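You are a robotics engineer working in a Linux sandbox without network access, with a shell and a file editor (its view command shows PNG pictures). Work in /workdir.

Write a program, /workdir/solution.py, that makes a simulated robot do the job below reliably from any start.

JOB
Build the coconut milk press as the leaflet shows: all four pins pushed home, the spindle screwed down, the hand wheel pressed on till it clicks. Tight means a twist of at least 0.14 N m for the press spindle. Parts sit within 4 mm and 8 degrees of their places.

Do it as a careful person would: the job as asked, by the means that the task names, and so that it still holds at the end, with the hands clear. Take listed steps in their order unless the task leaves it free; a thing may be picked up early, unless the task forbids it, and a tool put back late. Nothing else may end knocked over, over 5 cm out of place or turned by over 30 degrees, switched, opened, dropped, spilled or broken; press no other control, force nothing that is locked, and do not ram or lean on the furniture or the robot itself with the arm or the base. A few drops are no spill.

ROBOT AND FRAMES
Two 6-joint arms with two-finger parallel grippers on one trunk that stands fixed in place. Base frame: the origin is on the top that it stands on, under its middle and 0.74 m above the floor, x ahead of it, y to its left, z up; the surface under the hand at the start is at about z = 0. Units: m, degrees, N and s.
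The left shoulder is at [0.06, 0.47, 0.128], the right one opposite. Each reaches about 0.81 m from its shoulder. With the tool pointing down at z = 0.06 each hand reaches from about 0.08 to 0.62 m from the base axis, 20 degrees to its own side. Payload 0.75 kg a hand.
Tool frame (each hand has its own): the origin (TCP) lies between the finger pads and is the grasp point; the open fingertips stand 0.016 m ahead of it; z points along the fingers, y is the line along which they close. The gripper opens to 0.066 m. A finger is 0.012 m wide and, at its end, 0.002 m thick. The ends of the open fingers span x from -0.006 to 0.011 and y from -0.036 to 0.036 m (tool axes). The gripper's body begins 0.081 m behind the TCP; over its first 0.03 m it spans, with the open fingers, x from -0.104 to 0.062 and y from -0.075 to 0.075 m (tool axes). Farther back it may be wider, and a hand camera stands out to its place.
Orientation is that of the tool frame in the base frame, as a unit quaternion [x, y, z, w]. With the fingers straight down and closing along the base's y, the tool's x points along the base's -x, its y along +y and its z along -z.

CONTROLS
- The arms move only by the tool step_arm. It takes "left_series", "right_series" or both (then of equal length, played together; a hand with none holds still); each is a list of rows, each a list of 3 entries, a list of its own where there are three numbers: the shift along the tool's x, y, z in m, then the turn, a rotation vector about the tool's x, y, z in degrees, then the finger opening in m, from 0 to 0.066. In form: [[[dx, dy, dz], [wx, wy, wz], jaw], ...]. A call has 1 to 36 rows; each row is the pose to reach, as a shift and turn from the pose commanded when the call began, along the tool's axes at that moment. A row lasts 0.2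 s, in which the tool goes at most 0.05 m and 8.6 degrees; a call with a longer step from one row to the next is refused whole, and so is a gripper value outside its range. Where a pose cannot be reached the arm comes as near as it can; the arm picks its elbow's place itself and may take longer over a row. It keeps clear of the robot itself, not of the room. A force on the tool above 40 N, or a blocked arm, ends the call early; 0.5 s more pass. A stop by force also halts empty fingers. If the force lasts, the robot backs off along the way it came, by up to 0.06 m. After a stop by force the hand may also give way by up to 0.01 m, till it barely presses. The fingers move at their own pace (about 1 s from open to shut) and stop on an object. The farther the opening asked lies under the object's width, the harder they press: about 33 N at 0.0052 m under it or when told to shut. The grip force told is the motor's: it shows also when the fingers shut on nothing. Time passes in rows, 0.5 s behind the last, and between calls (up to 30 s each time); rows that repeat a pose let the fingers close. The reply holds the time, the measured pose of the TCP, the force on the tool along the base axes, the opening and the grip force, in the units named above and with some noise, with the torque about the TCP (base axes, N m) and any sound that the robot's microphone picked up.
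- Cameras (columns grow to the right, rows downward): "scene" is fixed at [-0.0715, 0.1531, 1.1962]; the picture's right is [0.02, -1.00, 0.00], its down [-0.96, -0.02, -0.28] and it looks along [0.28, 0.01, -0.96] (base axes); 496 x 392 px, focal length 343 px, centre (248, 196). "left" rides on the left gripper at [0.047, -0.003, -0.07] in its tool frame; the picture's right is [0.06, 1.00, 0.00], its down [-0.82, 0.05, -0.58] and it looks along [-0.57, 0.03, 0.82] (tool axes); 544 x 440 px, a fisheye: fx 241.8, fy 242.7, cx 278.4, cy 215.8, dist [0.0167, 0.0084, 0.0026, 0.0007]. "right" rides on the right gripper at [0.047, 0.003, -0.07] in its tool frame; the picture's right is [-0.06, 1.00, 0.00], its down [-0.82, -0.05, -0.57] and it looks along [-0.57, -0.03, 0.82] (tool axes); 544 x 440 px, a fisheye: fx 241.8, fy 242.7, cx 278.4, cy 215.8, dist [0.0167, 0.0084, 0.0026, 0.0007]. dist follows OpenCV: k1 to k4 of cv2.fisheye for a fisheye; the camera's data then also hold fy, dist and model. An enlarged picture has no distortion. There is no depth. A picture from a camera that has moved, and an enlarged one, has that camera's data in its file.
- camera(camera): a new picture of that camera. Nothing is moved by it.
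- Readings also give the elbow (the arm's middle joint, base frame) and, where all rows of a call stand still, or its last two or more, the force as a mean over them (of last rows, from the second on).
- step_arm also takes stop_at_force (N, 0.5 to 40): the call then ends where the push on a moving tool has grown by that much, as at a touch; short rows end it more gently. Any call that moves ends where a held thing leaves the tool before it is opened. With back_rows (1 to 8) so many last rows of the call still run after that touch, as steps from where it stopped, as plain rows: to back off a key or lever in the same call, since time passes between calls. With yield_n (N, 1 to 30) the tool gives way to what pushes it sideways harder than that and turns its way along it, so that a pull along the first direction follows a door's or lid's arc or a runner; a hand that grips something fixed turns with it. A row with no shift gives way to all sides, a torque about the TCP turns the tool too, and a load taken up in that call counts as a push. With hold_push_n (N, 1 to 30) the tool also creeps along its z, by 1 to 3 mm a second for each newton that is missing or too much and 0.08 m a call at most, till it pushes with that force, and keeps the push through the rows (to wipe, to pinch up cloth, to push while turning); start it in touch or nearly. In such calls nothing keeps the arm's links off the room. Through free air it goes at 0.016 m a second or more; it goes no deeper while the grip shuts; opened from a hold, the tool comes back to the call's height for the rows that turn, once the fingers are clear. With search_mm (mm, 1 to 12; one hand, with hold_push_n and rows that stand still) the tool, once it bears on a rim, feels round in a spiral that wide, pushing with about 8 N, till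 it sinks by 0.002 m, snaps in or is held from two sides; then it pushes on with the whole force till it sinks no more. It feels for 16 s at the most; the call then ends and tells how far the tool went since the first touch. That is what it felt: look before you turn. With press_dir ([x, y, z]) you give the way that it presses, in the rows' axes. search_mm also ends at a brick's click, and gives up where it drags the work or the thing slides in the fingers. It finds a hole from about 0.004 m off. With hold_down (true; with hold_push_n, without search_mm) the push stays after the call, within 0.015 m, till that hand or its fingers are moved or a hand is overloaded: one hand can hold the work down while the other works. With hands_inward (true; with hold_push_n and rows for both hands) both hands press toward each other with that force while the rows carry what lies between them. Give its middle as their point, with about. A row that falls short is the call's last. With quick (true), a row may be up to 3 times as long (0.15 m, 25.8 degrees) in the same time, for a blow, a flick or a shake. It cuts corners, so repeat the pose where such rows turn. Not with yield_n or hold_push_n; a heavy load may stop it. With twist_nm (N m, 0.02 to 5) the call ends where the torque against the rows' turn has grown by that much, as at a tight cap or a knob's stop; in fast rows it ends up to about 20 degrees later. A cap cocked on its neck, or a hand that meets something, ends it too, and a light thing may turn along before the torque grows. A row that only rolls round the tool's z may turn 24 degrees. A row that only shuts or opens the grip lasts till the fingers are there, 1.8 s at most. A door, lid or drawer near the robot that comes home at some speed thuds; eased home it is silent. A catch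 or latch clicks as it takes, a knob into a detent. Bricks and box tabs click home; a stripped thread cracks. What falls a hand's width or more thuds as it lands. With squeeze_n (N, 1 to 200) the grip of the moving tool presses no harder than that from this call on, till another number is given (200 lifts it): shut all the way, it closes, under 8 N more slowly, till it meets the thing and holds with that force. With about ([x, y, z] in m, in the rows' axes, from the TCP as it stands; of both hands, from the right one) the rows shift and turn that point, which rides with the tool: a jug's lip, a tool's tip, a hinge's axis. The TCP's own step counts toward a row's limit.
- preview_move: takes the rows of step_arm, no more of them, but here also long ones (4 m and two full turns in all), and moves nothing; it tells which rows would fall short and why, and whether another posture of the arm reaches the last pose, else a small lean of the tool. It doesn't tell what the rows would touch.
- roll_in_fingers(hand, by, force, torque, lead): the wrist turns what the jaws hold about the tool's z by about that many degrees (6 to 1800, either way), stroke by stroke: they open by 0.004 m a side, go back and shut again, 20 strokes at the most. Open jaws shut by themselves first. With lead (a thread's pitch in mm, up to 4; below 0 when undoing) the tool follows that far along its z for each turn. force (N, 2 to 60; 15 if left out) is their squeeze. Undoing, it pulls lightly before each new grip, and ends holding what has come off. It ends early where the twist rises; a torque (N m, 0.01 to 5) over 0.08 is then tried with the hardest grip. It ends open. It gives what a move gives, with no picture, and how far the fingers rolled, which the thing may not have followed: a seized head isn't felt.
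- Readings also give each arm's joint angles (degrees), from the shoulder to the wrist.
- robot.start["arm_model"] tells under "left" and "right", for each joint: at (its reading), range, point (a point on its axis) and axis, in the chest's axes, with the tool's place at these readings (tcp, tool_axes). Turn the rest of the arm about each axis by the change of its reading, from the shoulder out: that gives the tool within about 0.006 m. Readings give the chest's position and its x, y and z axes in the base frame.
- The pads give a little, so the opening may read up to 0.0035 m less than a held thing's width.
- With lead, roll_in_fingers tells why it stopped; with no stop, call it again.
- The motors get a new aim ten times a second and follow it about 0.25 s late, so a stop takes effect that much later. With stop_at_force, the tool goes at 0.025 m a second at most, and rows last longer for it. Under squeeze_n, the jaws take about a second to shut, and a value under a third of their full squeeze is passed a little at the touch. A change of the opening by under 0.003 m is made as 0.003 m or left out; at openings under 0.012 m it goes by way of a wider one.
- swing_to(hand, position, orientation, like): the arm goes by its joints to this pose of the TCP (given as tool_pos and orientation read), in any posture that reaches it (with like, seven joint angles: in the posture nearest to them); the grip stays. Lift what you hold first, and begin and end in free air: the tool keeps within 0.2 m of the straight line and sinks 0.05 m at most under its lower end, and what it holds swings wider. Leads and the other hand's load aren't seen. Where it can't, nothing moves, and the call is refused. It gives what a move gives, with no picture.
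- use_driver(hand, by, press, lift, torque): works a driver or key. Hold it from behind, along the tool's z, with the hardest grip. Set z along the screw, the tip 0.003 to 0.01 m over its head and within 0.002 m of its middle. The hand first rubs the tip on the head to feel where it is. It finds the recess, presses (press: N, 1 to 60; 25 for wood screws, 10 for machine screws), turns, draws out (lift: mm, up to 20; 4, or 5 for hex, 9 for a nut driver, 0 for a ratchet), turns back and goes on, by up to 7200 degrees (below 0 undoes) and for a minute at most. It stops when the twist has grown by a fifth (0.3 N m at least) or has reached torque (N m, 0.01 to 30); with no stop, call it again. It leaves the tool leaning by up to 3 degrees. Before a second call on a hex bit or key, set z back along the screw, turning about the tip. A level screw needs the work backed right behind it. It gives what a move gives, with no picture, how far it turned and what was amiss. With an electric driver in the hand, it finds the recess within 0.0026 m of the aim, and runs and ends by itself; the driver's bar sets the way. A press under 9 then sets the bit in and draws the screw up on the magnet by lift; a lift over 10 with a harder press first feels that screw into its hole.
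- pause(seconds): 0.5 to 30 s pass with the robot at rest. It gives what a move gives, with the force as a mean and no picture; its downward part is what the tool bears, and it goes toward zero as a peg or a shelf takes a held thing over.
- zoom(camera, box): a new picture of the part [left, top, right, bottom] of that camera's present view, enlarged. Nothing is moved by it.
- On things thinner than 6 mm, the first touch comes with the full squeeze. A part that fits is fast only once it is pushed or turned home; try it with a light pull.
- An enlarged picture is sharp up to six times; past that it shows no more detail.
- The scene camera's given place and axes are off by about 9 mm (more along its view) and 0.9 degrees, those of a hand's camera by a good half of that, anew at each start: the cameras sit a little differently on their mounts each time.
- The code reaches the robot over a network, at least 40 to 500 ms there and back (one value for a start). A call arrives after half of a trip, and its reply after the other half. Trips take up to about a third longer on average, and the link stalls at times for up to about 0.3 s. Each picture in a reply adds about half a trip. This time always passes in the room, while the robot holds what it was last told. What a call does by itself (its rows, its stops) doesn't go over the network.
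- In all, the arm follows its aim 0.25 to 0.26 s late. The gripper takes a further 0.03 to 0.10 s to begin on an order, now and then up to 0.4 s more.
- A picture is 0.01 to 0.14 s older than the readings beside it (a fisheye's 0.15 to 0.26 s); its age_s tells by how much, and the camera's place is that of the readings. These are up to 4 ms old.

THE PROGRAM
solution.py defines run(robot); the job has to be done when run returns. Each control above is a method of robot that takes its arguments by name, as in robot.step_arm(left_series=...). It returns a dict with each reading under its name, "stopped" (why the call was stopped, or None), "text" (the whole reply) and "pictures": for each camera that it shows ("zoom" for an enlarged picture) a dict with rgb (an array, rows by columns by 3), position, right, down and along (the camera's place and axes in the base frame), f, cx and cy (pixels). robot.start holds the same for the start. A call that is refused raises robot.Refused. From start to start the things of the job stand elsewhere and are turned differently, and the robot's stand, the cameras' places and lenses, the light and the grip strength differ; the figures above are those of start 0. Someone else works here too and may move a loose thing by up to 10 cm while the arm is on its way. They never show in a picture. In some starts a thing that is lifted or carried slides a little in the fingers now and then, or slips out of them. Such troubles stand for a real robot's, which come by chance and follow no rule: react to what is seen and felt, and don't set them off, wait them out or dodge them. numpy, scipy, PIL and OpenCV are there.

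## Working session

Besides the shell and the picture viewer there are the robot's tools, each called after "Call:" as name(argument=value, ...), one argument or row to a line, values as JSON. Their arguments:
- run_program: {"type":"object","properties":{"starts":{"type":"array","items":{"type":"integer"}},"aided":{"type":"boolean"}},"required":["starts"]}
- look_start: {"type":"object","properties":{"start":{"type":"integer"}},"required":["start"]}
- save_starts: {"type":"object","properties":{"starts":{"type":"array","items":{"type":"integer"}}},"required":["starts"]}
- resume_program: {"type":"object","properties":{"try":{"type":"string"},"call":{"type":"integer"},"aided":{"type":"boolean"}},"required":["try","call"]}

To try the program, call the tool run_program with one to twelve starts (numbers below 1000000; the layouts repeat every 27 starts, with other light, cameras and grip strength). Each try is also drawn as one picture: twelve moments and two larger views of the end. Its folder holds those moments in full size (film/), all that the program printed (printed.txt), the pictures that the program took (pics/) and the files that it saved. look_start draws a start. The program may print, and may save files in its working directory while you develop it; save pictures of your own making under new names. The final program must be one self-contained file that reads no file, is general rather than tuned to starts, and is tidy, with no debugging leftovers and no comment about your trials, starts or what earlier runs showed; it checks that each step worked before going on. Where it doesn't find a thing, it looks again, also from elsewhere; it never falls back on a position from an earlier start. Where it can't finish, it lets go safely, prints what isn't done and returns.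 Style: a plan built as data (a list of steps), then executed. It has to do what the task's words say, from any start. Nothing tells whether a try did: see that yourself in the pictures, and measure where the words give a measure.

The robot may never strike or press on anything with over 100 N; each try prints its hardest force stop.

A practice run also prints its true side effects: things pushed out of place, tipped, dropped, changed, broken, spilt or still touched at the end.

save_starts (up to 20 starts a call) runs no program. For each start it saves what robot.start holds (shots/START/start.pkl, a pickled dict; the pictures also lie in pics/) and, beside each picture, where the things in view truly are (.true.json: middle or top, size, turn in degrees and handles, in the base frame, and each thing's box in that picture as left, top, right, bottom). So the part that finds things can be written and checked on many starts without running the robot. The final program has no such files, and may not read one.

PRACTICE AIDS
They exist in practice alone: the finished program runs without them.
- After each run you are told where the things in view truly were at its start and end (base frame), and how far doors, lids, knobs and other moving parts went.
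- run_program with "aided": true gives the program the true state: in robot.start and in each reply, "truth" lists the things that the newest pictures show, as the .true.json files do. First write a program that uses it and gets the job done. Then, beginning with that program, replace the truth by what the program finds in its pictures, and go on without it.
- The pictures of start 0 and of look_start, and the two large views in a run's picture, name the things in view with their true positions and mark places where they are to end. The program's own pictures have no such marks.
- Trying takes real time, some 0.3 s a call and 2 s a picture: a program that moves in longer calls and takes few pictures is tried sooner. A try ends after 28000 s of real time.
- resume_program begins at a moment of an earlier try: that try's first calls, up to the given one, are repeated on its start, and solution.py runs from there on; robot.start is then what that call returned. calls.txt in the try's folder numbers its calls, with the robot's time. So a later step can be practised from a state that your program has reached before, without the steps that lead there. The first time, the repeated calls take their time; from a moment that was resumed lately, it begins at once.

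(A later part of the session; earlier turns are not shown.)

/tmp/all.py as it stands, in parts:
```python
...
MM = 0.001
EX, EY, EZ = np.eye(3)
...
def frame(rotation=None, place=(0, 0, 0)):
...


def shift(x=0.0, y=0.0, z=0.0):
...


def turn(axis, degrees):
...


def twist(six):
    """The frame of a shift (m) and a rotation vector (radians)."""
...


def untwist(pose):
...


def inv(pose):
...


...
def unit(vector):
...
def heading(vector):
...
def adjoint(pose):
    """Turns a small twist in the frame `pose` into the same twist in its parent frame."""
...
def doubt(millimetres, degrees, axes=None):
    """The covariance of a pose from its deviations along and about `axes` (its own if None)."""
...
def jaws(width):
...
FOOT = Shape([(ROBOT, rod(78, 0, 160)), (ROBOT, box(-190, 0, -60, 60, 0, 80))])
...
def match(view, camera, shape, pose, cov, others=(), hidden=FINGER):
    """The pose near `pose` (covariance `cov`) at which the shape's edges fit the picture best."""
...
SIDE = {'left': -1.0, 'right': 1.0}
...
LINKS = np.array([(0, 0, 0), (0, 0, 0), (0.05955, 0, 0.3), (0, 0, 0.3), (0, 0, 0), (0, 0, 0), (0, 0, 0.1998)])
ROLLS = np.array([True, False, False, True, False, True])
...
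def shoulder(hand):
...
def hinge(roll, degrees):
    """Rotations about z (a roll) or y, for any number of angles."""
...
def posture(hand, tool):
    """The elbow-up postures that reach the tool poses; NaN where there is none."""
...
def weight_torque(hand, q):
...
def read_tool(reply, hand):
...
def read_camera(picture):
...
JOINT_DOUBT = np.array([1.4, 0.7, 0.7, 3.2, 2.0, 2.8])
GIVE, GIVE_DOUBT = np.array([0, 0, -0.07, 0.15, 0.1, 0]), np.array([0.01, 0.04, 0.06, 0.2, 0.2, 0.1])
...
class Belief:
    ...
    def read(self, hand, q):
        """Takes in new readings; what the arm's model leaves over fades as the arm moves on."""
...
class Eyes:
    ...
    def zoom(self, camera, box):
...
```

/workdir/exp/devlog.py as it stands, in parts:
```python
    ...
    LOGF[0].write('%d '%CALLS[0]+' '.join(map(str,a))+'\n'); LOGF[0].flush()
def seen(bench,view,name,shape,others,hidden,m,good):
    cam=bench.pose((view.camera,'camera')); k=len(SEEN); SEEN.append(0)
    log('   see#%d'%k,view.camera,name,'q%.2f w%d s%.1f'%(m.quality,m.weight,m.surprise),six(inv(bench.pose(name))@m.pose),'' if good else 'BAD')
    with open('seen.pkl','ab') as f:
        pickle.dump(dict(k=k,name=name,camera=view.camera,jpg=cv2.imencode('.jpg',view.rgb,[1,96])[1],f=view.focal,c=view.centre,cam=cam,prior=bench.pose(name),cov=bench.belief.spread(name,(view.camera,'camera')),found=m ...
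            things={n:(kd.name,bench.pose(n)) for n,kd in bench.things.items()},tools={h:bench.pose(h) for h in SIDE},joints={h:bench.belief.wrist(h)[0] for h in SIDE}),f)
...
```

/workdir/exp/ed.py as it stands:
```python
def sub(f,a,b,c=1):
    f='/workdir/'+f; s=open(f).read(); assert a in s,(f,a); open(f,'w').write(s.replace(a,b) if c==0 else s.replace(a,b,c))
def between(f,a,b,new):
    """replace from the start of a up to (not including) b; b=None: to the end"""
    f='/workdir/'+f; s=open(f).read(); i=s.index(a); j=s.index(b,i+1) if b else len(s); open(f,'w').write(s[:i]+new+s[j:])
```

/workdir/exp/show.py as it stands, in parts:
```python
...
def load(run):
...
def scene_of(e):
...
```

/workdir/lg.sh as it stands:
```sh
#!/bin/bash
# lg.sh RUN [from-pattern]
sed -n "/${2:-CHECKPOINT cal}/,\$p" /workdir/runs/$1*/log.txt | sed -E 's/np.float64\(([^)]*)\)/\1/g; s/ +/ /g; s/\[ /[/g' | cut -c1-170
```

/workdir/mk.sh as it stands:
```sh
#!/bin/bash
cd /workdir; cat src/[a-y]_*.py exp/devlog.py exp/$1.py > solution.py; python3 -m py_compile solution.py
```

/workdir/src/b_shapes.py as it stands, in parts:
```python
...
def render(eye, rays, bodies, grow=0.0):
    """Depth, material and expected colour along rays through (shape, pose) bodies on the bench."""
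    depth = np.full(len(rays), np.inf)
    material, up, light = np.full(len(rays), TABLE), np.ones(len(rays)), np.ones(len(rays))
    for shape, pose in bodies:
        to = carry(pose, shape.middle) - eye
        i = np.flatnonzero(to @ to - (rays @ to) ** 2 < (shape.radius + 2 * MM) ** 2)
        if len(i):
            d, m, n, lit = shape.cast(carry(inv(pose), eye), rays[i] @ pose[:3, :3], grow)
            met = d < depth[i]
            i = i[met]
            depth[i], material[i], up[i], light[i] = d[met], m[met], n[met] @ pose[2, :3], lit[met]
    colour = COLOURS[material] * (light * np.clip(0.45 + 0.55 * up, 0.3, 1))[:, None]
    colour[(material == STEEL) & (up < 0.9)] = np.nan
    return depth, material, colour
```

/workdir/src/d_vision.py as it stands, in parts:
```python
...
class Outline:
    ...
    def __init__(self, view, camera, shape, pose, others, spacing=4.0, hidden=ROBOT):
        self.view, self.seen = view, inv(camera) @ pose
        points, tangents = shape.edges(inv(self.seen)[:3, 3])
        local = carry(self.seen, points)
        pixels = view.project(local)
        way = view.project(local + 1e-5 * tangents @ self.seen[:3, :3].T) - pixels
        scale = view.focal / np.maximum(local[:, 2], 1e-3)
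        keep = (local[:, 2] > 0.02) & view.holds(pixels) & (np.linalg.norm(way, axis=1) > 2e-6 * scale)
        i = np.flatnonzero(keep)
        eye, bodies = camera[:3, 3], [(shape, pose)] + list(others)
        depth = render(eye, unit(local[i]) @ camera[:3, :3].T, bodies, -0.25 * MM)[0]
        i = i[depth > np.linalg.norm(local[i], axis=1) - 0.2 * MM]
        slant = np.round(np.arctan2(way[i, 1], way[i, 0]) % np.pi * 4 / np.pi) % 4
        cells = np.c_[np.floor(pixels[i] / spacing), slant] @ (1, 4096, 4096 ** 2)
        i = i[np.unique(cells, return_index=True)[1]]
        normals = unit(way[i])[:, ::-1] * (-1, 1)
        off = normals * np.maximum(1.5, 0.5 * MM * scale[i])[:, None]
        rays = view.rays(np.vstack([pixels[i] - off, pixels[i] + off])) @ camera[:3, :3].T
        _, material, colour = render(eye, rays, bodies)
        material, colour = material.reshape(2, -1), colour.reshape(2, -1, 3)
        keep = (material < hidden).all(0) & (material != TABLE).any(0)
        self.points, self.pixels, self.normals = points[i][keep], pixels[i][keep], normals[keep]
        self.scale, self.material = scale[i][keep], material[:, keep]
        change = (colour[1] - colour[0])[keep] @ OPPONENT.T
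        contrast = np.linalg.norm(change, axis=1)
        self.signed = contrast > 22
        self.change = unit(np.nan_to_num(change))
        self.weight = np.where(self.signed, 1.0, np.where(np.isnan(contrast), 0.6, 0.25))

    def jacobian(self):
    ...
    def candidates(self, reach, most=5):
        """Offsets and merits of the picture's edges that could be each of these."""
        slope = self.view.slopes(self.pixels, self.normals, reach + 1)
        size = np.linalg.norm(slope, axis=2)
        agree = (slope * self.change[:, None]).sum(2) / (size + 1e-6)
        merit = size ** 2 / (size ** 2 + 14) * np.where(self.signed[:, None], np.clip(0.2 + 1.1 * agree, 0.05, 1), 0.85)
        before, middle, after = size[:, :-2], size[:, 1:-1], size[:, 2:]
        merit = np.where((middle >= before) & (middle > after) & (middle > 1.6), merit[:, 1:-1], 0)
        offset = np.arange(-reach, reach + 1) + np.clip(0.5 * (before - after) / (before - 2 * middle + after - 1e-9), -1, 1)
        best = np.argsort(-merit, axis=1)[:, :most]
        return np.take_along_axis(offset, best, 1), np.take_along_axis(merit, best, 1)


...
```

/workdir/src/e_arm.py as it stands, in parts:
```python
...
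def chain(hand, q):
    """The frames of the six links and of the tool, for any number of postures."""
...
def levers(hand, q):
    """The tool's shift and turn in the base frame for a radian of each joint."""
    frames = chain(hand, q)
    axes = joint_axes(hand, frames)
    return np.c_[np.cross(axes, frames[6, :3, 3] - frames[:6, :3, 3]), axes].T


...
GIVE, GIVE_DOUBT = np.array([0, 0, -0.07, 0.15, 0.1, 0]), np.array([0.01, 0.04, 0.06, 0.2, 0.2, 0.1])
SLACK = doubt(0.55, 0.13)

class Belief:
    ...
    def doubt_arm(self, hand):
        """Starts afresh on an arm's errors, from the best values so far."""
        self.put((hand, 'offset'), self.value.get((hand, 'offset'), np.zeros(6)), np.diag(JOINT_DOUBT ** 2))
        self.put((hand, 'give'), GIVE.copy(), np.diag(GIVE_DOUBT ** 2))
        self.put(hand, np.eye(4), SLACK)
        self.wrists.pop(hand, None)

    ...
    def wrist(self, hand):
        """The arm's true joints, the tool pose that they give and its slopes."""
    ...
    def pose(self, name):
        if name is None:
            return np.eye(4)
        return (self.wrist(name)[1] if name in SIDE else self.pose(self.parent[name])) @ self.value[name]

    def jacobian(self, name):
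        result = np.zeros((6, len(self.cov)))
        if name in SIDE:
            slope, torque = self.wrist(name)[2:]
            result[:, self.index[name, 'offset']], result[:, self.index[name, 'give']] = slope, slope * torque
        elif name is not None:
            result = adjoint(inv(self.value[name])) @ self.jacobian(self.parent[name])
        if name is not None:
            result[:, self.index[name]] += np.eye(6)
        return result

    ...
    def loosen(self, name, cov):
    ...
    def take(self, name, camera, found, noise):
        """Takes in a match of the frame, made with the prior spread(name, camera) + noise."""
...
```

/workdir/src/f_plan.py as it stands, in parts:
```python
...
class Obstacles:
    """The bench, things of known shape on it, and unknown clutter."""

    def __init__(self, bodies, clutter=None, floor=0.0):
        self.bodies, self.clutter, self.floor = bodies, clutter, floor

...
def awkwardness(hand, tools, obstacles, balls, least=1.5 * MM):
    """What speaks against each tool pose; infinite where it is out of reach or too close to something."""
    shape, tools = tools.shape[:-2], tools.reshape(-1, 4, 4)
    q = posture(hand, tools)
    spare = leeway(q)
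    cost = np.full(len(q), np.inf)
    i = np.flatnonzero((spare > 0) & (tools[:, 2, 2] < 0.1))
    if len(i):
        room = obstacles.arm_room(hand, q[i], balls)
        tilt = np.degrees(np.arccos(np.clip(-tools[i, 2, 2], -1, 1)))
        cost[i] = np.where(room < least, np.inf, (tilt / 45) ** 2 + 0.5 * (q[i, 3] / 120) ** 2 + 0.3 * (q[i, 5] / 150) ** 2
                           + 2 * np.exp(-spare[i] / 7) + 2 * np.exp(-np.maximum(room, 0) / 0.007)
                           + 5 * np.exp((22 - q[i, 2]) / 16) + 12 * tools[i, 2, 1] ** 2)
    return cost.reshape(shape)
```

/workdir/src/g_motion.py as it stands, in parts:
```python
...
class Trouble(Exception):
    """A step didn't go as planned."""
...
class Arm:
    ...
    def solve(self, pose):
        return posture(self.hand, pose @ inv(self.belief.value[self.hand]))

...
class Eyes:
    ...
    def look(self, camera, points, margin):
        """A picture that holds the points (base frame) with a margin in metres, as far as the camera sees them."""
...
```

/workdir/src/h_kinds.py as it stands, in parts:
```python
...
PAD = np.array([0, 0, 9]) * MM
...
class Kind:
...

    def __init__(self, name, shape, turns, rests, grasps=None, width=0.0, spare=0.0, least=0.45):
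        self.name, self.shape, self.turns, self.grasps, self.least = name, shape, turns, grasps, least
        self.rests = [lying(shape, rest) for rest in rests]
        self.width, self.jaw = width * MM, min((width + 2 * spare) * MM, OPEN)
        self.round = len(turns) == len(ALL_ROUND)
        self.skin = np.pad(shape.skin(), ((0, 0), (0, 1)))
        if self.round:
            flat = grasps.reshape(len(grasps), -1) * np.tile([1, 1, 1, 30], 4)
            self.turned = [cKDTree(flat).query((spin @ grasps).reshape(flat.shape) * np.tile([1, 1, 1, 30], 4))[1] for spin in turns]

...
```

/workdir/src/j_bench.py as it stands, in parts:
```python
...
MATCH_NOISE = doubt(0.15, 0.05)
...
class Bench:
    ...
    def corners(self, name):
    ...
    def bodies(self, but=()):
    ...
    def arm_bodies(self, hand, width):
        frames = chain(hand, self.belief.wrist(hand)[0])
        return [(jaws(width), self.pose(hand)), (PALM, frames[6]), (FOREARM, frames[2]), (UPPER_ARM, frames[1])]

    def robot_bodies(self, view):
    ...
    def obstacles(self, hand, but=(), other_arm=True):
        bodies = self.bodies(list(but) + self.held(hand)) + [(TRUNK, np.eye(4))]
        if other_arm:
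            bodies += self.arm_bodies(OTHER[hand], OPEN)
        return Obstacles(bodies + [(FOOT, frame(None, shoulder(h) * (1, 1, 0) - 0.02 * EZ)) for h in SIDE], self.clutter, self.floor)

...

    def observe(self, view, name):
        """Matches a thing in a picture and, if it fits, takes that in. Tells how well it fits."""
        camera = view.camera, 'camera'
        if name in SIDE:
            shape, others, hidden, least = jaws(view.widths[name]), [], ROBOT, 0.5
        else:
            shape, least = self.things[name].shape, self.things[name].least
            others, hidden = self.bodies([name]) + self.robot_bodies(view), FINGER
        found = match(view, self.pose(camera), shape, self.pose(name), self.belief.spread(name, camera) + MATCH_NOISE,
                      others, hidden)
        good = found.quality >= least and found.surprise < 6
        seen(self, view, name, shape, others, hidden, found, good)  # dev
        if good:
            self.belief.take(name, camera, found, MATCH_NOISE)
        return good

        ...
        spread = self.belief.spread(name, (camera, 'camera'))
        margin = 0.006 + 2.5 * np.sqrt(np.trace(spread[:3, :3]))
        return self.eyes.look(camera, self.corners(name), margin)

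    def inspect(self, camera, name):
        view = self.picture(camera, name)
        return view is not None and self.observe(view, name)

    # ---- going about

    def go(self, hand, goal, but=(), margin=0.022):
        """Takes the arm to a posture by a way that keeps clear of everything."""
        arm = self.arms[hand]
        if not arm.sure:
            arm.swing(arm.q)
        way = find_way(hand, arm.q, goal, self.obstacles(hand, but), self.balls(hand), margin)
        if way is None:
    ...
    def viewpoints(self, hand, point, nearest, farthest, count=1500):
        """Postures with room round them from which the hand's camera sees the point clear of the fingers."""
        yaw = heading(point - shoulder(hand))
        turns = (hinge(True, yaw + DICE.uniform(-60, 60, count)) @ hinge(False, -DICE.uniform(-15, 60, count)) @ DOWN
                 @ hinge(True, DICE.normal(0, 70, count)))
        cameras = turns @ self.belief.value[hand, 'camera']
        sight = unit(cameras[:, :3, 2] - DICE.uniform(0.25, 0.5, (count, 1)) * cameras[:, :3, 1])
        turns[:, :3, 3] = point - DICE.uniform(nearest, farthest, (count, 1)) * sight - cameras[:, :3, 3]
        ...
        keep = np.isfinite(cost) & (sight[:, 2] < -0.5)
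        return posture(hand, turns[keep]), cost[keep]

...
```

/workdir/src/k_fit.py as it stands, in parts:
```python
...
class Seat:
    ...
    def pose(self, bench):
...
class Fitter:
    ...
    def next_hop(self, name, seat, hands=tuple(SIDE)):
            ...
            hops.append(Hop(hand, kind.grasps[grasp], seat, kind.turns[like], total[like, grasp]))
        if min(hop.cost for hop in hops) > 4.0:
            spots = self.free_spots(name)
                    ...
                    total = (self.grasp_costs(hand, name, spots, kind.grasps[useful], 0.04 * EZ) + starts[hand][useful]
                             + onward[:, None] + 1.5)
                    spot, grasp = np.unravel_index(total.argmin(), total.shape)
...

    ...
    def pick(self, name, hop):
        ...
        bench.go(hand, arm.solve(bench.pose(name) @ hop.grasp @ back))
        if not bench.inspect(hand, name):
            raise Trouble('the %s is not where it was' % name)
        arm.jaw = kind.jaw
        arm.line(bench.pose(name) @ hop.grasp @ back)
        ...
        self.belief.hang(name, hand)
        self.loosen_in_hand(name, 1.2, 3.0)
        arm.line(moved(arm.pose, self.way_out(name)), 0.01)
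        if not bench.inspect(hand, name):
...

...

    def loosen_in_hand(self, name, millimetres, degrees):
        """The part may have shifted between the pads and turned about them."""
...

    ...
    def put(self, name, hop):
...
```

View /tmp/a.png

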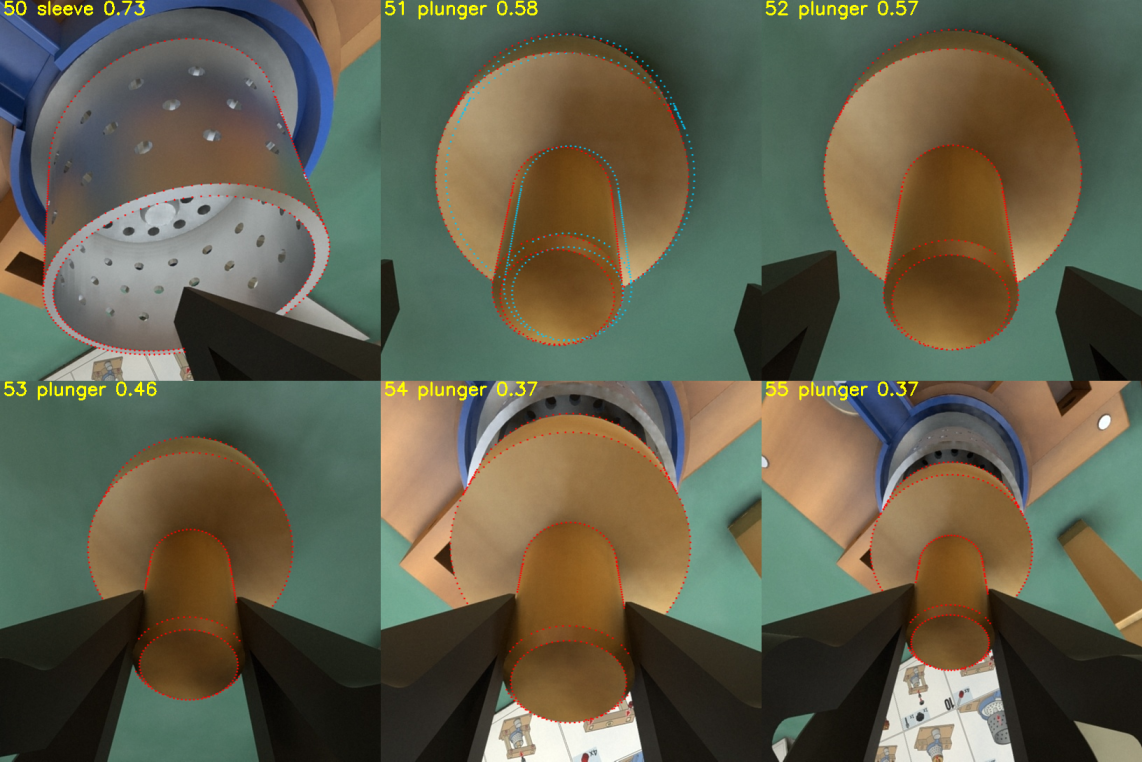

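```bash
cd /workdir && cat > exp/cal_e.py <<'E'
exec(open('/workdir/exp/show.py').read().split("if __name__")[0])
from scipy.optimize import least_squares
TR={'cup':(.317,-.297),'pan':None,'disc':(.453,-.27),'sleeve':(.243,-.152),'plunger':(.442,.534),'upright1':(.297,.467),'beam':(.349,.251),'holder':(.42,.355),'wheel':(.149,.342),'base':(0.3945,0.085)}
cp=json.load(open('/workdir/runs/014_start1/pics/000_left.json'))
st=pickle.load(open('/workdir/shots/1/start.pkl','rb'))
given={h:inv(read_tool(st,h))@read_camera(st['pictures'][h]) for h in SIDE}
obs=[]
for run in ('014','015'):
    S=load(run); J=[json.load(open(f)) for f in sorted(glob.glob(f'/workdir/runs/{run}*/pics/*zoom.json'))]
    for e in S:
        if e['camera']=='scene' or e['name'] not in TR or e['q']<0.45 or (run=='014' and not 14<e['k']<30): continue
        j=[j for j in J if abs(j['f']-e['f'])<1e-3 and abs(j['cx']-0.5-e['c'][0])<1e-3 and abs(j['cy']-.5-e['c'][1])<1e-3][0]
        v,shape,others=scene_of(e); m=match(v,e['cam'],shape,e['found'],doubt(1.5,0.7),others)
        h=e['camera']; obs.append((h,e['name'],posture(h,read_camera(j)@inv(given[h])),inv(e['cam'])@m.pose,m.information,m.pose))
pickle.dump((obs,given,TR),open('/workdir/data/cal_e.pkl','wb')); print(len(obs))
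E
python3 exp/cal_e.py; cat > exp/cal_f.py <<'E'
exec(open('/workdir/exp/dev.py').read())
from scipy.optimize import least_squares
obs,given,TR=pickle.load(open('/workdir/data/cal_e.pkl','rb'))
def fk(h,q,L):
    F=frame(None,shoulder(h))
    for k,roll in enumerate(ROLLS):
        link=hinge(roll,q[k]*(SIDE[h] if roll else 1)); link[:3,3]=LINKS[k]
        if k==2: link[:3,3]+=np.array([0,L[2],L[0]])*MM
        if k==3: link[:3,3]+=np.array([0,0,L[1]])*MM
        if k==2: link=link@turn(EX,L[3])
        if k==1: link=turn(EX,L[4])@link
        F=F@link
    return F@frame(None,LINKS[6])
def fit(h,use):
    O=[o for o in obs if o[0]==h]; names=sorted({o[1] for o in O}); home={}
    for n in names:
        P=[o[5] for o in O if o[1]==n][0]; xy=TR[n] or P[:2,3]; home[n]=shift(*xy)@turn(EZ,heading(P[:3,0]))
    sd=dict(off=JOINT_DOUBT,give=GIVE_DOUBT*2,cam=np.r_[4,4,8,.6,.6,.6],mount=np.r_[5,5,5,.5,.5,.5],length=np.r_[3,3,2,.3,.3],scale=np.full(6,0.01),quad=np.full(6,0.3))
    sd={k:v*(1 if k in use else 1e-6) for k,v in sd.items()}
    for n in names: sd[n]=np.r_[[.4,.4] if TR[n] else [9,9],.15,.02,.02,5]
    ks=list(sd); cut=np.cumsum([len(sd[k]) for k in ks])[:-1]; S=np.concatenate([sd[k] for k in ks])
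    W=[np.linalg.cholesky(np.linalg.inv(np.linalg.inv(o[4]+1e-3*np.eye(6))+adjoint(inv(o[3]))@doubt(.3,.07)@adjoint(inv(o[3])).T)).T for o in O]
    G=[weight_torque(h,o[2]) for o in O]
    T=lambda v: twist(np.r_[v[:3]*MM,np.radians(v[3:])])
    def res(z):
        p=dict(zip(ks,np.split(z*S,cut))); r=[]
        for o,w,g in zip(O,W,G):
            q=o[2]+p['off']+(GIVE+p['give'])*g+p['scale']*(o[2]-(0,0,90,0,60,0))+p['quad']*np.sin(np.radians(2*o[2])); sh=frame(None,shoulder(h))
            C=sh@T(p['mount'])@inv(sh)@fk(h,q,p['length'])@given[h]@T(p['cam'])
            r.append(w@untwist(inv(C@o[3])@home[o[1]]@T(p[o[1]])))
        return np.r_[np.concatenate(r),z]
    s=least_squares(res,np.zeros(len(S)),loss='soft_l1',f_scale=3); p=dict(zip(ks,np.split(s.x*S,cut)))
    print(h,use[3:],'n',len(O)*6,'chi2 %.0f prior %.0f'%((s.fun[:-len(S)]**2).sum(),(s.x**2).sum()),*[(k,p[k].round(3 if k in('scale','give') else 1).tolist()) for k in use[3:] or use])
for h in SIDE:
    for extra in ([],['mount'],['length'],['scale'],['quad'],['mount','length'],['mount','length','scale']): fit(h,['off','give','cam']+extra)
E
python3 exp/cal_f.py
```

```text
57
left [] n 186 chi2 477 prior 696 ('off', [-1.4, 0.4, -0.6, 2.3, 2.4, -4.1]) ('give', [0.0, -0.033, 0.049, -0.045, -0.208, -0.022]) ('cam', [-0.7, 2.9, 1.1, 0.1, -0.2, 0.1])
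left ['mount'] n 186 chi2 160 prior 21 ('mount', [6.4, 2.6, -1.2, -0.3, 0.3, 0.1])
left ['length'] n 186 chi2 376 prior 521 ('length', [2.4, 2.7, 0.6, 0.0, -0.2])
left ['scale'] n 186 chi2 475 prior 523 ('scale', [-0.005, -0.002, 0.006, 0.005, 0.009, -0.0])
left ['quad'] n 186 chi2 459 prior 631 ('quad', [-0.1, 0.4, -0.3, 0.0, -0.2, -0.0])
left ['mount', 'length'] n 186 chi2 158 prior 20 ('mount', [6.4, 2.6, -1.0, -0.3, 0.3, 0.1]) ('length', [-0.2, 0.1, 0.2, -0.0, 0.0])
left ['mount', 'length', 'scale'] n 186 chi2 147 prior 17 ('mount', [6.4, 2.5, -2.5, -0.3, 0.3, 0.1]) ('length', [1.4, 0.2, 0.1, -0.0, 0.0]) ('scale', [0.001, -0.003, -0.005, -0.003, -0.002, 0.0])
right [] n 156 chi2 207 prior 297 ('off', [-0.5, 0.6, -0.6, -0.0, 2.5, -2.2]) ('give', [-0.0, -0.026, 0.119, -0.328, -0.196, 0.048]) ('cam', [-0.1, -1.0, 1.6, 0.1, 0.0, -0.1])
right ['mount'] n 156 chi2 72 prior 7 ('mount', [5.7, -0.0, 1.0, -0.0, -0.3, 0.0])
right ['length'] n 156 chi2 218 prior 123 ('length', [2.6, 1.2, -0.4, -0.1, -0.1])
right ['scale'] n 156 chi2 216 prior 209 ('scale', [-0.005, -0.01, -0.002, 0.002, -0.001, 0.0])
right ['quad'] n 156 chi2 202 prior 279 ('quad', [0.0, -0.3, -0.0, 0.1, 0.1, -0.0])
right ['mount', 'length'] n 156 chi2 68 prior 7 ('mount', [5.9, 0.1, 1.0, -0.1, -0.3, 0.0]) ('length', [-0.2, -0.1, -0.2, -0.0, 0.0])
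right ['mount', 'length', 'scale'] n 156 chi2 67 prior 7 ('mount', [6.0, 0.3, 0.7, -0.1, -0.3, -0.0]) ('length', [-0.0, -0.2, -0.3, -0.1, 0.0]) ('scale', [0.0, 0.001, -0.001, 0.001, 0.0, 0.0])
```

```bash
cd /workdir
python3 - <<'E'
exec(open('/workdir/exp/ed.py').read())
f='src/e_arm.py'
sub(f,"SLACK = doubt(0.55, 0.13)","MOUNT_DOUBT, SLACK = doubt(np.array([5, 4, 3]), 0.4), doubt(0.4, 0.1)")
sub(f,"""        self.put(hand, np.eye(4), SLACK)
""","""        link = adjoint(frame(None, shoulder(hand)))
        self.put((hand, 'mount'), np.eye(4), link @ MOUNT_DOUBT @ link.T)
        self.put(hand, np.eye(4), SLACK)
""")
sub(f,"""        return (self.wrist(name)[1] if name in SIDE else self.pose(self.parent[name])) @ self.value[name]
""","""        if name in SIDE:
            return self.value[name, 'mount'] @ self.wrist(name)[1] @ self.value[name]
        return self.pose(self.parent[name]) @ self.value[name]
""")
sub(f,"""            slope, torque = self.wrist(name)[2:]
""","""            tool, slope, torque = self.wrist(name)[1:]
            result[:, self.index[name, 'mount']] = adjoint(inv(tool))
""")
sub('src/g_motion.py',"posture(self.hand, pose @ inv(self.belief.value[self.hand]))","posture(self.hand, inv(self.belief.value[self.hand, 'mount']) @ pose @ inv(self.belief.value[self.hand]))")
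f='src/f_plan.py'
sub(f,"""    def __init__(self, bodies, clutter=None, floor=0.0):
        self.bodies, self.clutter, self.floor = bodies, clutter, floor""","""    def __init__(self, bodies, clutter=None, floor=0.0, mount=np.eye(4)):
        self.bodies, self.clutter, self.floor, self.mount = bodies, clutter, floor, mount""")
sub(f,"        frames = chain(hand, q)\n        links","        frames = self.mount @ chain(hand, q)\n        links")
sub(f,"    q = posture(hand, tools)\n    spare","    q = posture(hand, inv(obstacles.mount) @ tools)\n    spare")
f='src/j_bench.py'
sub(f,"frames = chain(hand, self.belief.wrist(hand)[0])","frames = self.pose((hand, 'mount')) @ chain(hand, self.belief.wrist(hand)[0])")
sub(f,"""        return Obstacles(bodies + [(FOOT, frame(None, shoulder(h) * (1, 1, 0) - 0.02 * EZ)) for h in SIDE], self.clutter, self.floor)""",
"""        bodies += [(FOOT, frame(None, shoulder(h) * (1, 1, 0) - 0.02 * EZ)) for h in SIDE]
        return Obstacles(bodies, self.clutter, self.floor, self.pose((hand, 'mount')))""")
sub(f,"return posture(hand, turns[keep]), cost[keep]","return self.arms[hand].solve(turns[keep]), cost[keep]")
between(f,"    def observe(","    # ---- going about",'''    def observe(self, view, name, jolt=None):
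        """Matches a thing in a picture and takes that in; `jolt` is the covariance of a move that it may have made."""
        camera = view.camera, 'camera'
        if name in SIDE:
            shape, others, hidden, least = jaws(view.widths[name]), [], ROBOT, 0.5
        else:
            shape, least = self.things[name].shape, self.things[name].least
            others, hidden = self.bodies([name]) + self.robot_bodies(view), FINGER
        prior = self.belief.spread(name, camera) + MATCH_NOISE
        found, jolted = match(view, self.pose(camera), shape, self.pose(name), prior, others, hidden), False
        if jolt is not None:
            other = match(view, self.pose(camera), shape, self.pose(name), prior + jolt, others, hidden)
            if other.quality > found.quality + 0.04 or found.surprise > 4.5:
                found, jolted = other, True
        good = found.quality >= least and found.surprise < 6.5
        seen(self, view, name, shape, others, hidden, found, good, jolted)  # dev
        if good:
            self.belief.loosen(name, jolt if jolted else 0)
            self.belief.take(name, camera, found, MATCH_NOISE)
        return good

    def picture(self, camera, name, margin=0.006):
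        spread = self.belief.spread(name, (camera, 'camera'))
        return self.eyes.look(camera, self.corners(name), margin + 2.5 * np.sqrt(np.trace(spread[:3, :3])))

    def inspect(self, camera, name, jolt=None):
        view = self.picture(camera, name, 0.006 if jolt is None else 0.01)
        return view is not None and self.observe(view, name, jolt)

''')
sub('exp/devlog.py',"hidden,m,good):","hidden,m,good,jolted):")
sub('exp/devlog.py',"'' if good else 'BAD')","('' if good else 'BAD')+('JOLT' if jolted else ''))")
f='src/k_fit.py'
between(f,"    def loosen_in_hand","    def put",'''    def slide(self, name, millimetres, degrees):
        """The covariance of a held part's shift between the pads and its turn about them."""
        link = adjoint(inv(self.belief.value[name]) @ frame(None, PAD))
        link[5] *= not self.bench.things[name].round
        return link @ doubt(millimetres * np.array([1, 0.6, 1]), degrees) @ link.T

    def look_in_hand(self, name, hand, millimetres=0.3, degrees=0.5):
        self.belief.loosen(name, self.slide(name, millimetres, degrees))
        if not self.bench.inspect(hand, name, self.slide(name, 4, 5)):
            raise Trouble('the %s is no longer in the hand' % name)

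''')
sub(f,"        self.loosen_in_hand(name, 1.2, 3.0)\n","")
sub(f,"""        if not bench.inspect(hand, name):
            raise Trouble('the %s did not come along' % name)
""","""        self.look_in_hand(name, hand, 1.2, 2.5)
""")
sub(f,"onward[:, None] + 1.5)","onward[:, None] + 3.0)")
sub(f,"for hop in hops) > 4.0","for hop in hops) > 5.0")
f='src/d_vision.py'
sub(f,"""        self.signed = contrast > 22
        self.change = unit(np.nan_to_num(change))
        self.weight = np.where(self.signed, 1.0, np.where(np.isnan(contrast), 0.6, 0.25))
""","""        plain = (material[0] == material[1])[keep] & (light.min(0) > 0.7)[keep]
        self.trust = np.where(contrast > 22, np.where(plain, 0.35, 1.0), 0.0)
        self.change = unit(np.nan_to_num(change))
        self.weight = np.where(contrast > 22, np.where(plain, 0.7, 1.0), np.where(np.isnan(contrast), 0.6, 0.25))
""")
sub(f,"""        _, material, colour = render(eye, rays, bodies)
        material, colour = material.reshape(2, -1), colour.reshape(2, -1, 3)""","""        _, material, colour, light = render(eye, rays, bodies)
        material, colour, light = material.reshape(2, -1), colour.reshape(2, -1, 3), light.reshape(2, -1)""")
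sub(f,"np.where(self.signed[:, None], np.clip(0.2 + 1.1 * agree, 0.05, 1), 0.85)","np.clip(0.85 + self.trust[:, None] * (1.1 * agree - 0.65), 0.05, 1)")
sub('src/b_shapes.py',"return depth, material, colour","return depth, material, colour, light")
sub('src/b_shapes.py',"Depth, material and expected colour along","Depth, material, expected colour and light along")
f='src/h_kinds.py'
sub(f,"least=0.45","least=0.32"); sub(f,", 0.38)",")",0); sub(f,"0.28)","0.25)")
E
./mk.sh r1
```

```text
(no output)
```

Call:
run_program(
  starts=[1],
  aided=true,
)

```text
start 1: the program crashed; ended at 574 s after 296 calls; force stops 0; side effects: mp upright1 is still touched; picture: runs/017_start1/film.png
truly, at the start (base frame, m): steel cup middle [0.317, -0.297, 0.017], turned 131.0 degrees; spouted drip pan middle [0.429, -0.122, 0.011], turned -93.0 degrees; drain disc middle [0.453, -0.27, 0.015], turned -27.0 degrees; perforated sleeve middle [0.243, -0.152, 0.029], turned -3.0 degrees; wooden plunger middle [0.442, 0.534, 0.035], turned -132.0 degrees; pine upright middle [0.513, 0.145, 0.086], turned -172.0 degrees; pine upright middle [0.297, 0.467, 0.086], turned -169.0 degrees; cross beam middle [0.349, 0.251, 0.016], turned -1.0 degrees; cross pin middle [0.264, 0.418, 0.014], turned -88.0 degrees; cross pin middle [0.265, 0.382, 0.014], turned -88.0 degrees; cross pin middle [0.267, 0.346, 0.014], turned -88.0 degrees; cross pin middle [0.268, 0.31, 0.014], turned -88.0 degrees; press spindle middle [0.591, 0.291, 0.013], turned -23.0 degrees; hand wheel middle [0.149, 0.342, 0.015], turned -87.0 degrees; steel spindle middle [0.385, -0.545, 0.085], turned -90.0 degrees; brass back plate middle [0.435, -0.395, 0.02], turned 0.0 degrees
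truly, at the end (base frame, m): steel cup middle [0.302, 0.084, 0.027], turned 180.0 degrees; spouted drip pan middle [0.38, 0.085, 0.057], turned -90.0 degrees; drain disc middle [0.396, 0.084, 0.068], turned -40.0 degrees; perforated sleeve middle [0.396, 0.083, 0.087], turned 36.0 degrees; wooden plunger middle [0.397, 0.082, 0.099], turned 178.0 degrees; pine upright middle [0.395, -0.005, 0.102], turned 90.0 degrees; pine upright middle [0.395, 0.175, 0.127], turned 90.0 degrees; cross beam middle [0.349, 0.251, 0.016], turned -1.0 degrees; cross pin middle [0.264, 0.418, 0.014], turned -88.0 degrees; cross pin middle [0.265, 0.382, 0.014], turned -88.0 degrees; cross pin middle [0.267, 0.346, 0.014], turned -88.0 degrees; cross pin middle [0.268, 0.31, 0.014], turned -88.0 degrees; press spindle middle [0.591, 0.291, 0.013], turned -23.0 degrees; hand wheel middle [0.149, 0.342, 0.015], turned -87.0 degrees; upright holder middle [0.42, 0.355, 0.014], turned -90.0 degrees; pin rest middle [0.265, 0.364, 0.01], turned -88.0 degrees
truly, parts that move: brown mailer right inner wall turns from 90 (shut) to 0 (open) degrees: 0 at the start, 0 to 0 on the way, 0 at the end; brown mailer right wall top turns from 90 (shut) to 0 (open) degrees: 0 at the start, 0 to 0 on the way, 0 at the end
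Traceback (most recent call last):
  File "solution.py", line 1687, in run
    fitter.fit(name,seat); truth_vs(bench,name)
    ~~~~~~~~~~^^^^^^^^^^^
  File "solution.py", line 1584, in fit
    self.put(name, hop)
    ~~~~~~~~^^^^^^^^^^^
  File "solution.py", line 1523, in put
    if self.enter(name, hop, seat.play * np.array(aside) @ across) and self.lower(name, hop):
       ~~~~~~~~~~^^^^^^^^^^^^^^^^^^^^^^^^^^^^^^^^^^^^^^^^^^^^^^^^^
  File "solution.py", line 1551, in enter
    self.look_in_hand(name, hop.hand, 0.3, 1.0)
    ~~~~~~~~~~~~~~~~~^^^^^^^^^^^^^^^^^^^^^^^^^^
  File "solution.py", line 1512, in look_in_hand
    raise Trouble('the %s is no longer in the hand' % name)
devmod.Trouble: the upright1 is no longer in the hand
```

```bash
cd /workdir && grep -E "see#(1[5-9]|2[0-9]) " runs/017*/log.txt | awk '{printf "%s %s | ", $5,$7}'; echo; grep -E "^[0-9]+ base|JOLT|BAD|hops|hover" runs/017*/log.txt | cut -c1-100 | sed 's/np.float64//g' | tail -n +2| head -32;  ./lg.sh 017 "CHECKPOINT sleeve" | cut -c1-110;  python3 exp/show.py 017 0.7 $(grep -oP 'see#\K\d+' runs/017*/log.txt | tail -n 8 | sed -n '1p;3,5p;7,8p')
```

```text
q0.75 s0.1 | q0.93 s0.5 | q0.74 s0.5 | q0.79 s2.0 | q0.75 s1.2 | q0.80 s1.7 | q0.74 s1.2 | q0.70 s1.5 | q0.91 s0.5 | q0.78 s0.5 | q0.70 s1.4 | q0.77 s2.3 | q0.80 s1.1 | q0.76 s4.2 | q0.78 s3.8 | 
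63    see#43 scene spindle q0.13 w102 s0.7 [-0.6 -2.4 -3.6  0.9 -0.  -0.1] BAD
65 hops cup [('left', 'base', (inf)), ('right', 'base', (4.0))]
88 hover 7 [0. 0. 0.]
103 hover 8 [0. 0. 0.]
111 hops pan [('left', 'base', (9.6)), ('right', 'base', (5.7)), ('left', None, 
132 hover 5 [0. 0. 0.]
140 hops disc [('left', 'base', (inf)), ('right', 'base', (4.4))]
165 hover 6 [0. 0. 0.]
174 hops sleeve [('left', 'disc', (2.8)), ('right', 'disc', (3.6))]
199 hover 3 [0. 0. 0.]
207 hops plunger [('left', 'sleeve', (2.1)), ('right', 'sleeve', (inf))]
228 hover 4 [0. 0. 0.]
239 hops upright0 [('left', 'base', (3.1)), ('right', 'base', (inf))]
252    see#96 left upright0 q0.69 w244 s0.9 [-0.2  0.1 -3.6  0.1  0.1 -0.1] JOLT
261 hover 5 [0. 0. 0.]
273 hops upright1 [('left', 'base', (0.5)), ('right', 'base', (inf))]
294 hover 4 [0. 0. 0.]
296    see#109 left upright1 q0.22 w178 s0.2 [-0.3  0.1  0.   0.   0.1  0. ] BAD
207 CHECKPOINT sleeve call 207 clock 418.6 cpu 11
207 hops plunger [('left', 'sleeve', 2.1), ('right', 'sleeve', inf)]
207 go left 3 [-10. 2. 114. 1. 54. -6.]
209 see#84 left plunger q0.64 w310 s2.1 [1.4 -0.9 -0.1 0.1 -0. 0.8] 
212 see#85 left plunger q0.62 w313 s1.8 [0.3 -0.1 -0.3 0. 0. 0. ] 
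215 at grasp [-0.1 -0.1 1.1 0.3 -0.3 0.1]
216 gripped 0.0266 33.1
218 see#86 left plunger q0.53 w240 s0.6 [0.3 0.3 0.1 0.2 0.2 -0.4] 
218 in hand [0.5 -0.5 1.2 -0.2 0.1 -0.3] 0.0266 origin [10.2 0. 62.9] axis [-17.5 -0.4 -98.5]
218 go left 3 [50. 24. 62. -1. 84. 6.]
220 see#87 left plunger q0.39 w240 s0.3 [0.1 -0. 0. -0.1 -0.1 -0. ] 
221 see#88 left sleeve q0.68 w101 s0.8 [0. 0.4 -0.2 -0. -0. -0.1] 
223 see#89 left plunger q0.42 w230 s0.2 [0. -0. 0. -0. -0. -0.3] 
224 see#90 left sleeve q0.68 w107 s0.5 [-0. -0.2 -0. -0. -0. -0.1] 
228 hover 4 [0. 0. 0.]
228 off [0.5 0.2 53.6] [2.3, -2.9, 0.9]
229 off [-0.2 -0.5 47.5] [-1.8, 2.3, -3.9]
230 see#91 left plunger q0.42 w228 s0.1 [0. 0. -0. 0. 0. -0.1] 
230 off [0.7 -0.4 47.5] [-1.8, 2.3, -3.9]
230 off [0.7 -0.4 47.5] [-1.8, 2.3, -3.9]
231 off [-0.2 -0.5 35.6] [-2.5, 1.7, -3.3]
232 off [-0.3 -0.5 24.5] [0.6, 0.6, 0.9]
233 off [-0.7 1. 12.2] [-1.9, 2.1, -1.2]
234 off [0. -0.8 0.4] [2.8, -2.9, 1.8]
239 see#92 left plunger q0.51 w200 s1.2 [-1. -0. -0.7 -0.3 0. -0.1] 
239 placed plunger [0. 0. 0. 0. -0. 149.1] [-1.5 1.3 -0.1 0.1 0.1 -0.9]
239 TRUTH plunger [0.397, 0.082, 0.099] 178.0 0 [0.064, 0.134] belief [395.4 82. 99.4]
239 CHECKPOINT plunger call 239 clock 475.6 cpu 13
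239 hops upright0 [('left', 'base', 3.1), ('right', 'base', inf)]
239 go left 3 [48. 23. 74. -27. 67. 63.]
241 see#93 left upright0 q0.71 w354 s2.3 [0.3 1.5 -0.1 0.1 -0.1 -0.1] 
244 see#94 left upright0 q0.70 w340 s1.2 [0.2 -0.2 -0.1 0. 0. -0. ] 
247 at grasp [-0. 0.4 0.4 0.1 -0. 0.2]
248 gripped 0.0251 33.4
250 see#95 left upright0 q0.66 w227 s0.5 [0.4 -0.7 0. -0.3 -0. 0. ] 
250 in hand [-0.2 -0.3 0.4 -0.3 -0. 0.2] 0.0251 origin [59.5 -0.2 112.7] axis [-49.6 -0.1 -86.8]
250 go left 3 [49. 29. 59. 20. 70. -45.]
252 see#96 left upright0 q0.69 w244 s0.9 [-0.2 0.1 -3.6 0.1 0.1 -0.1] JOLT
253 see#97 left base q0.74 w291 s1.2 [0.3 -0.1 -0.6 -0.1 -0. -0. ] 
255 see#98 left upright0 q0.69 w256 s0.1 [-0. 0. -0. -0. 0. -0.1] 
256 see#99 left base q0.82 w252 s0.8 [-0.1 -0.3 -0. -0. -0. 0. ] 
261 hover 5 [0. 0. 0.]
261 off [-0.6 -0.2 31. ] [-3.6, 3.6, -4.4]
262 off [0.3 -1.5 29. ] [-3.4, 2.5, -3.0]
263 off [0.1 -1.3 28.7] [1.3, -2.0, 2.2]
264 off [-0.2 0.3 25.8] [-1.1, -0.3, 0.0]
265 see#100 left upright0 q0.69 w241 s0.6 [-0.3 0.7 0.1 0.3 0.1 0.3] 
265 off [0.5 -0.1 25.4] [-1.1, -0.3, 0.0]
265 off [0.5 -0.1 25.4] [-1.1, -0.3, 0.0]
266 off [-0.1 -1.1 14.1] [4.6, -6.8, 1.1]
267 off [-0.2 -1.2 2.3] [-4.5, 4.3, -3.8]
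268 off [-0. -1.3 0.5] [3.6, -5.3, 4.2]
273 see#101 left upright0 q0.77 w330 s2.0 [0.8 2. -0.1 0.1 0.2 0.1] 
273 placed upright0 [0. 0. 0. 0. 0. 0.] [0.7 0.4 0.5 -0.1 0.1 0.4]
273 TRUTH upright0 [0.395, -0.005, 0.102] 90.0 0 [0.016, 0.188] belief [394.3 -5. 102.6]
273 CHECKPOINT upright0 call 273 clock 532.1 cpu 14
273 hops upright1 [('left', 'base', 0.5), ('right', 'base', inf)]
273 go left 3 [2. -24. 120. -0. 84. 13.]
275 see#102 left upright1 q0.60 w259 s2.8 [0.2 0.1 1.5 -0.1 0. -0.2] 
278 see#103 left upright1 q0.59 w304 s2.2 [0.1 0.3 -0.7 -0.1 0. -0.1] 
281 at grasp [-0.6 0.2 -0.2 0.1 0.1 0.1]
282 gripped 0.0251 32.5
284 see#104 left upright1 q0.50 w168 s0.4 [0.1 -0.4 -0. -0. -0.1 -0.4] 
284 in hand [0.1 0. -0.3 -0.2 -0.2 -0.2] 0.0251 origin [0. 0.1 129.3] axis [0.3 -0.4 -100. ]
284 go left 2 [42. 17. 73. -0. 91. -47.]
286 see#105 left upright1 q0.35 w185 s0.7 [-0.3 0.2 0.1 -0. 0.1 -0.1] 
287 see#106 left base q0.64 w520 s1.2 [0.2 0.6 -0.2 0.1 -0. -0. ] 
289 see#107 left upright1 q0.34 w184 s0.2 [-0. -0. 0. -0. -0. 0.1] 
290 see#108 left base q0.64 w512 s1.2 [0.3 0.1 -0.3 0. -0. 0. ] 
294 hover 4 [0. 0. 0.]
294 off [-0. 0. 31.8] [0.5, -0.7, -1.1]
295 off [-1.4 0.3 25.1] [0.1, 0.4, -1.9]
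296 see#109 left upright1 q0.22 w178 s0.2 [-0.3 0.1 0. 0. 0.1 0. ] BAD
```

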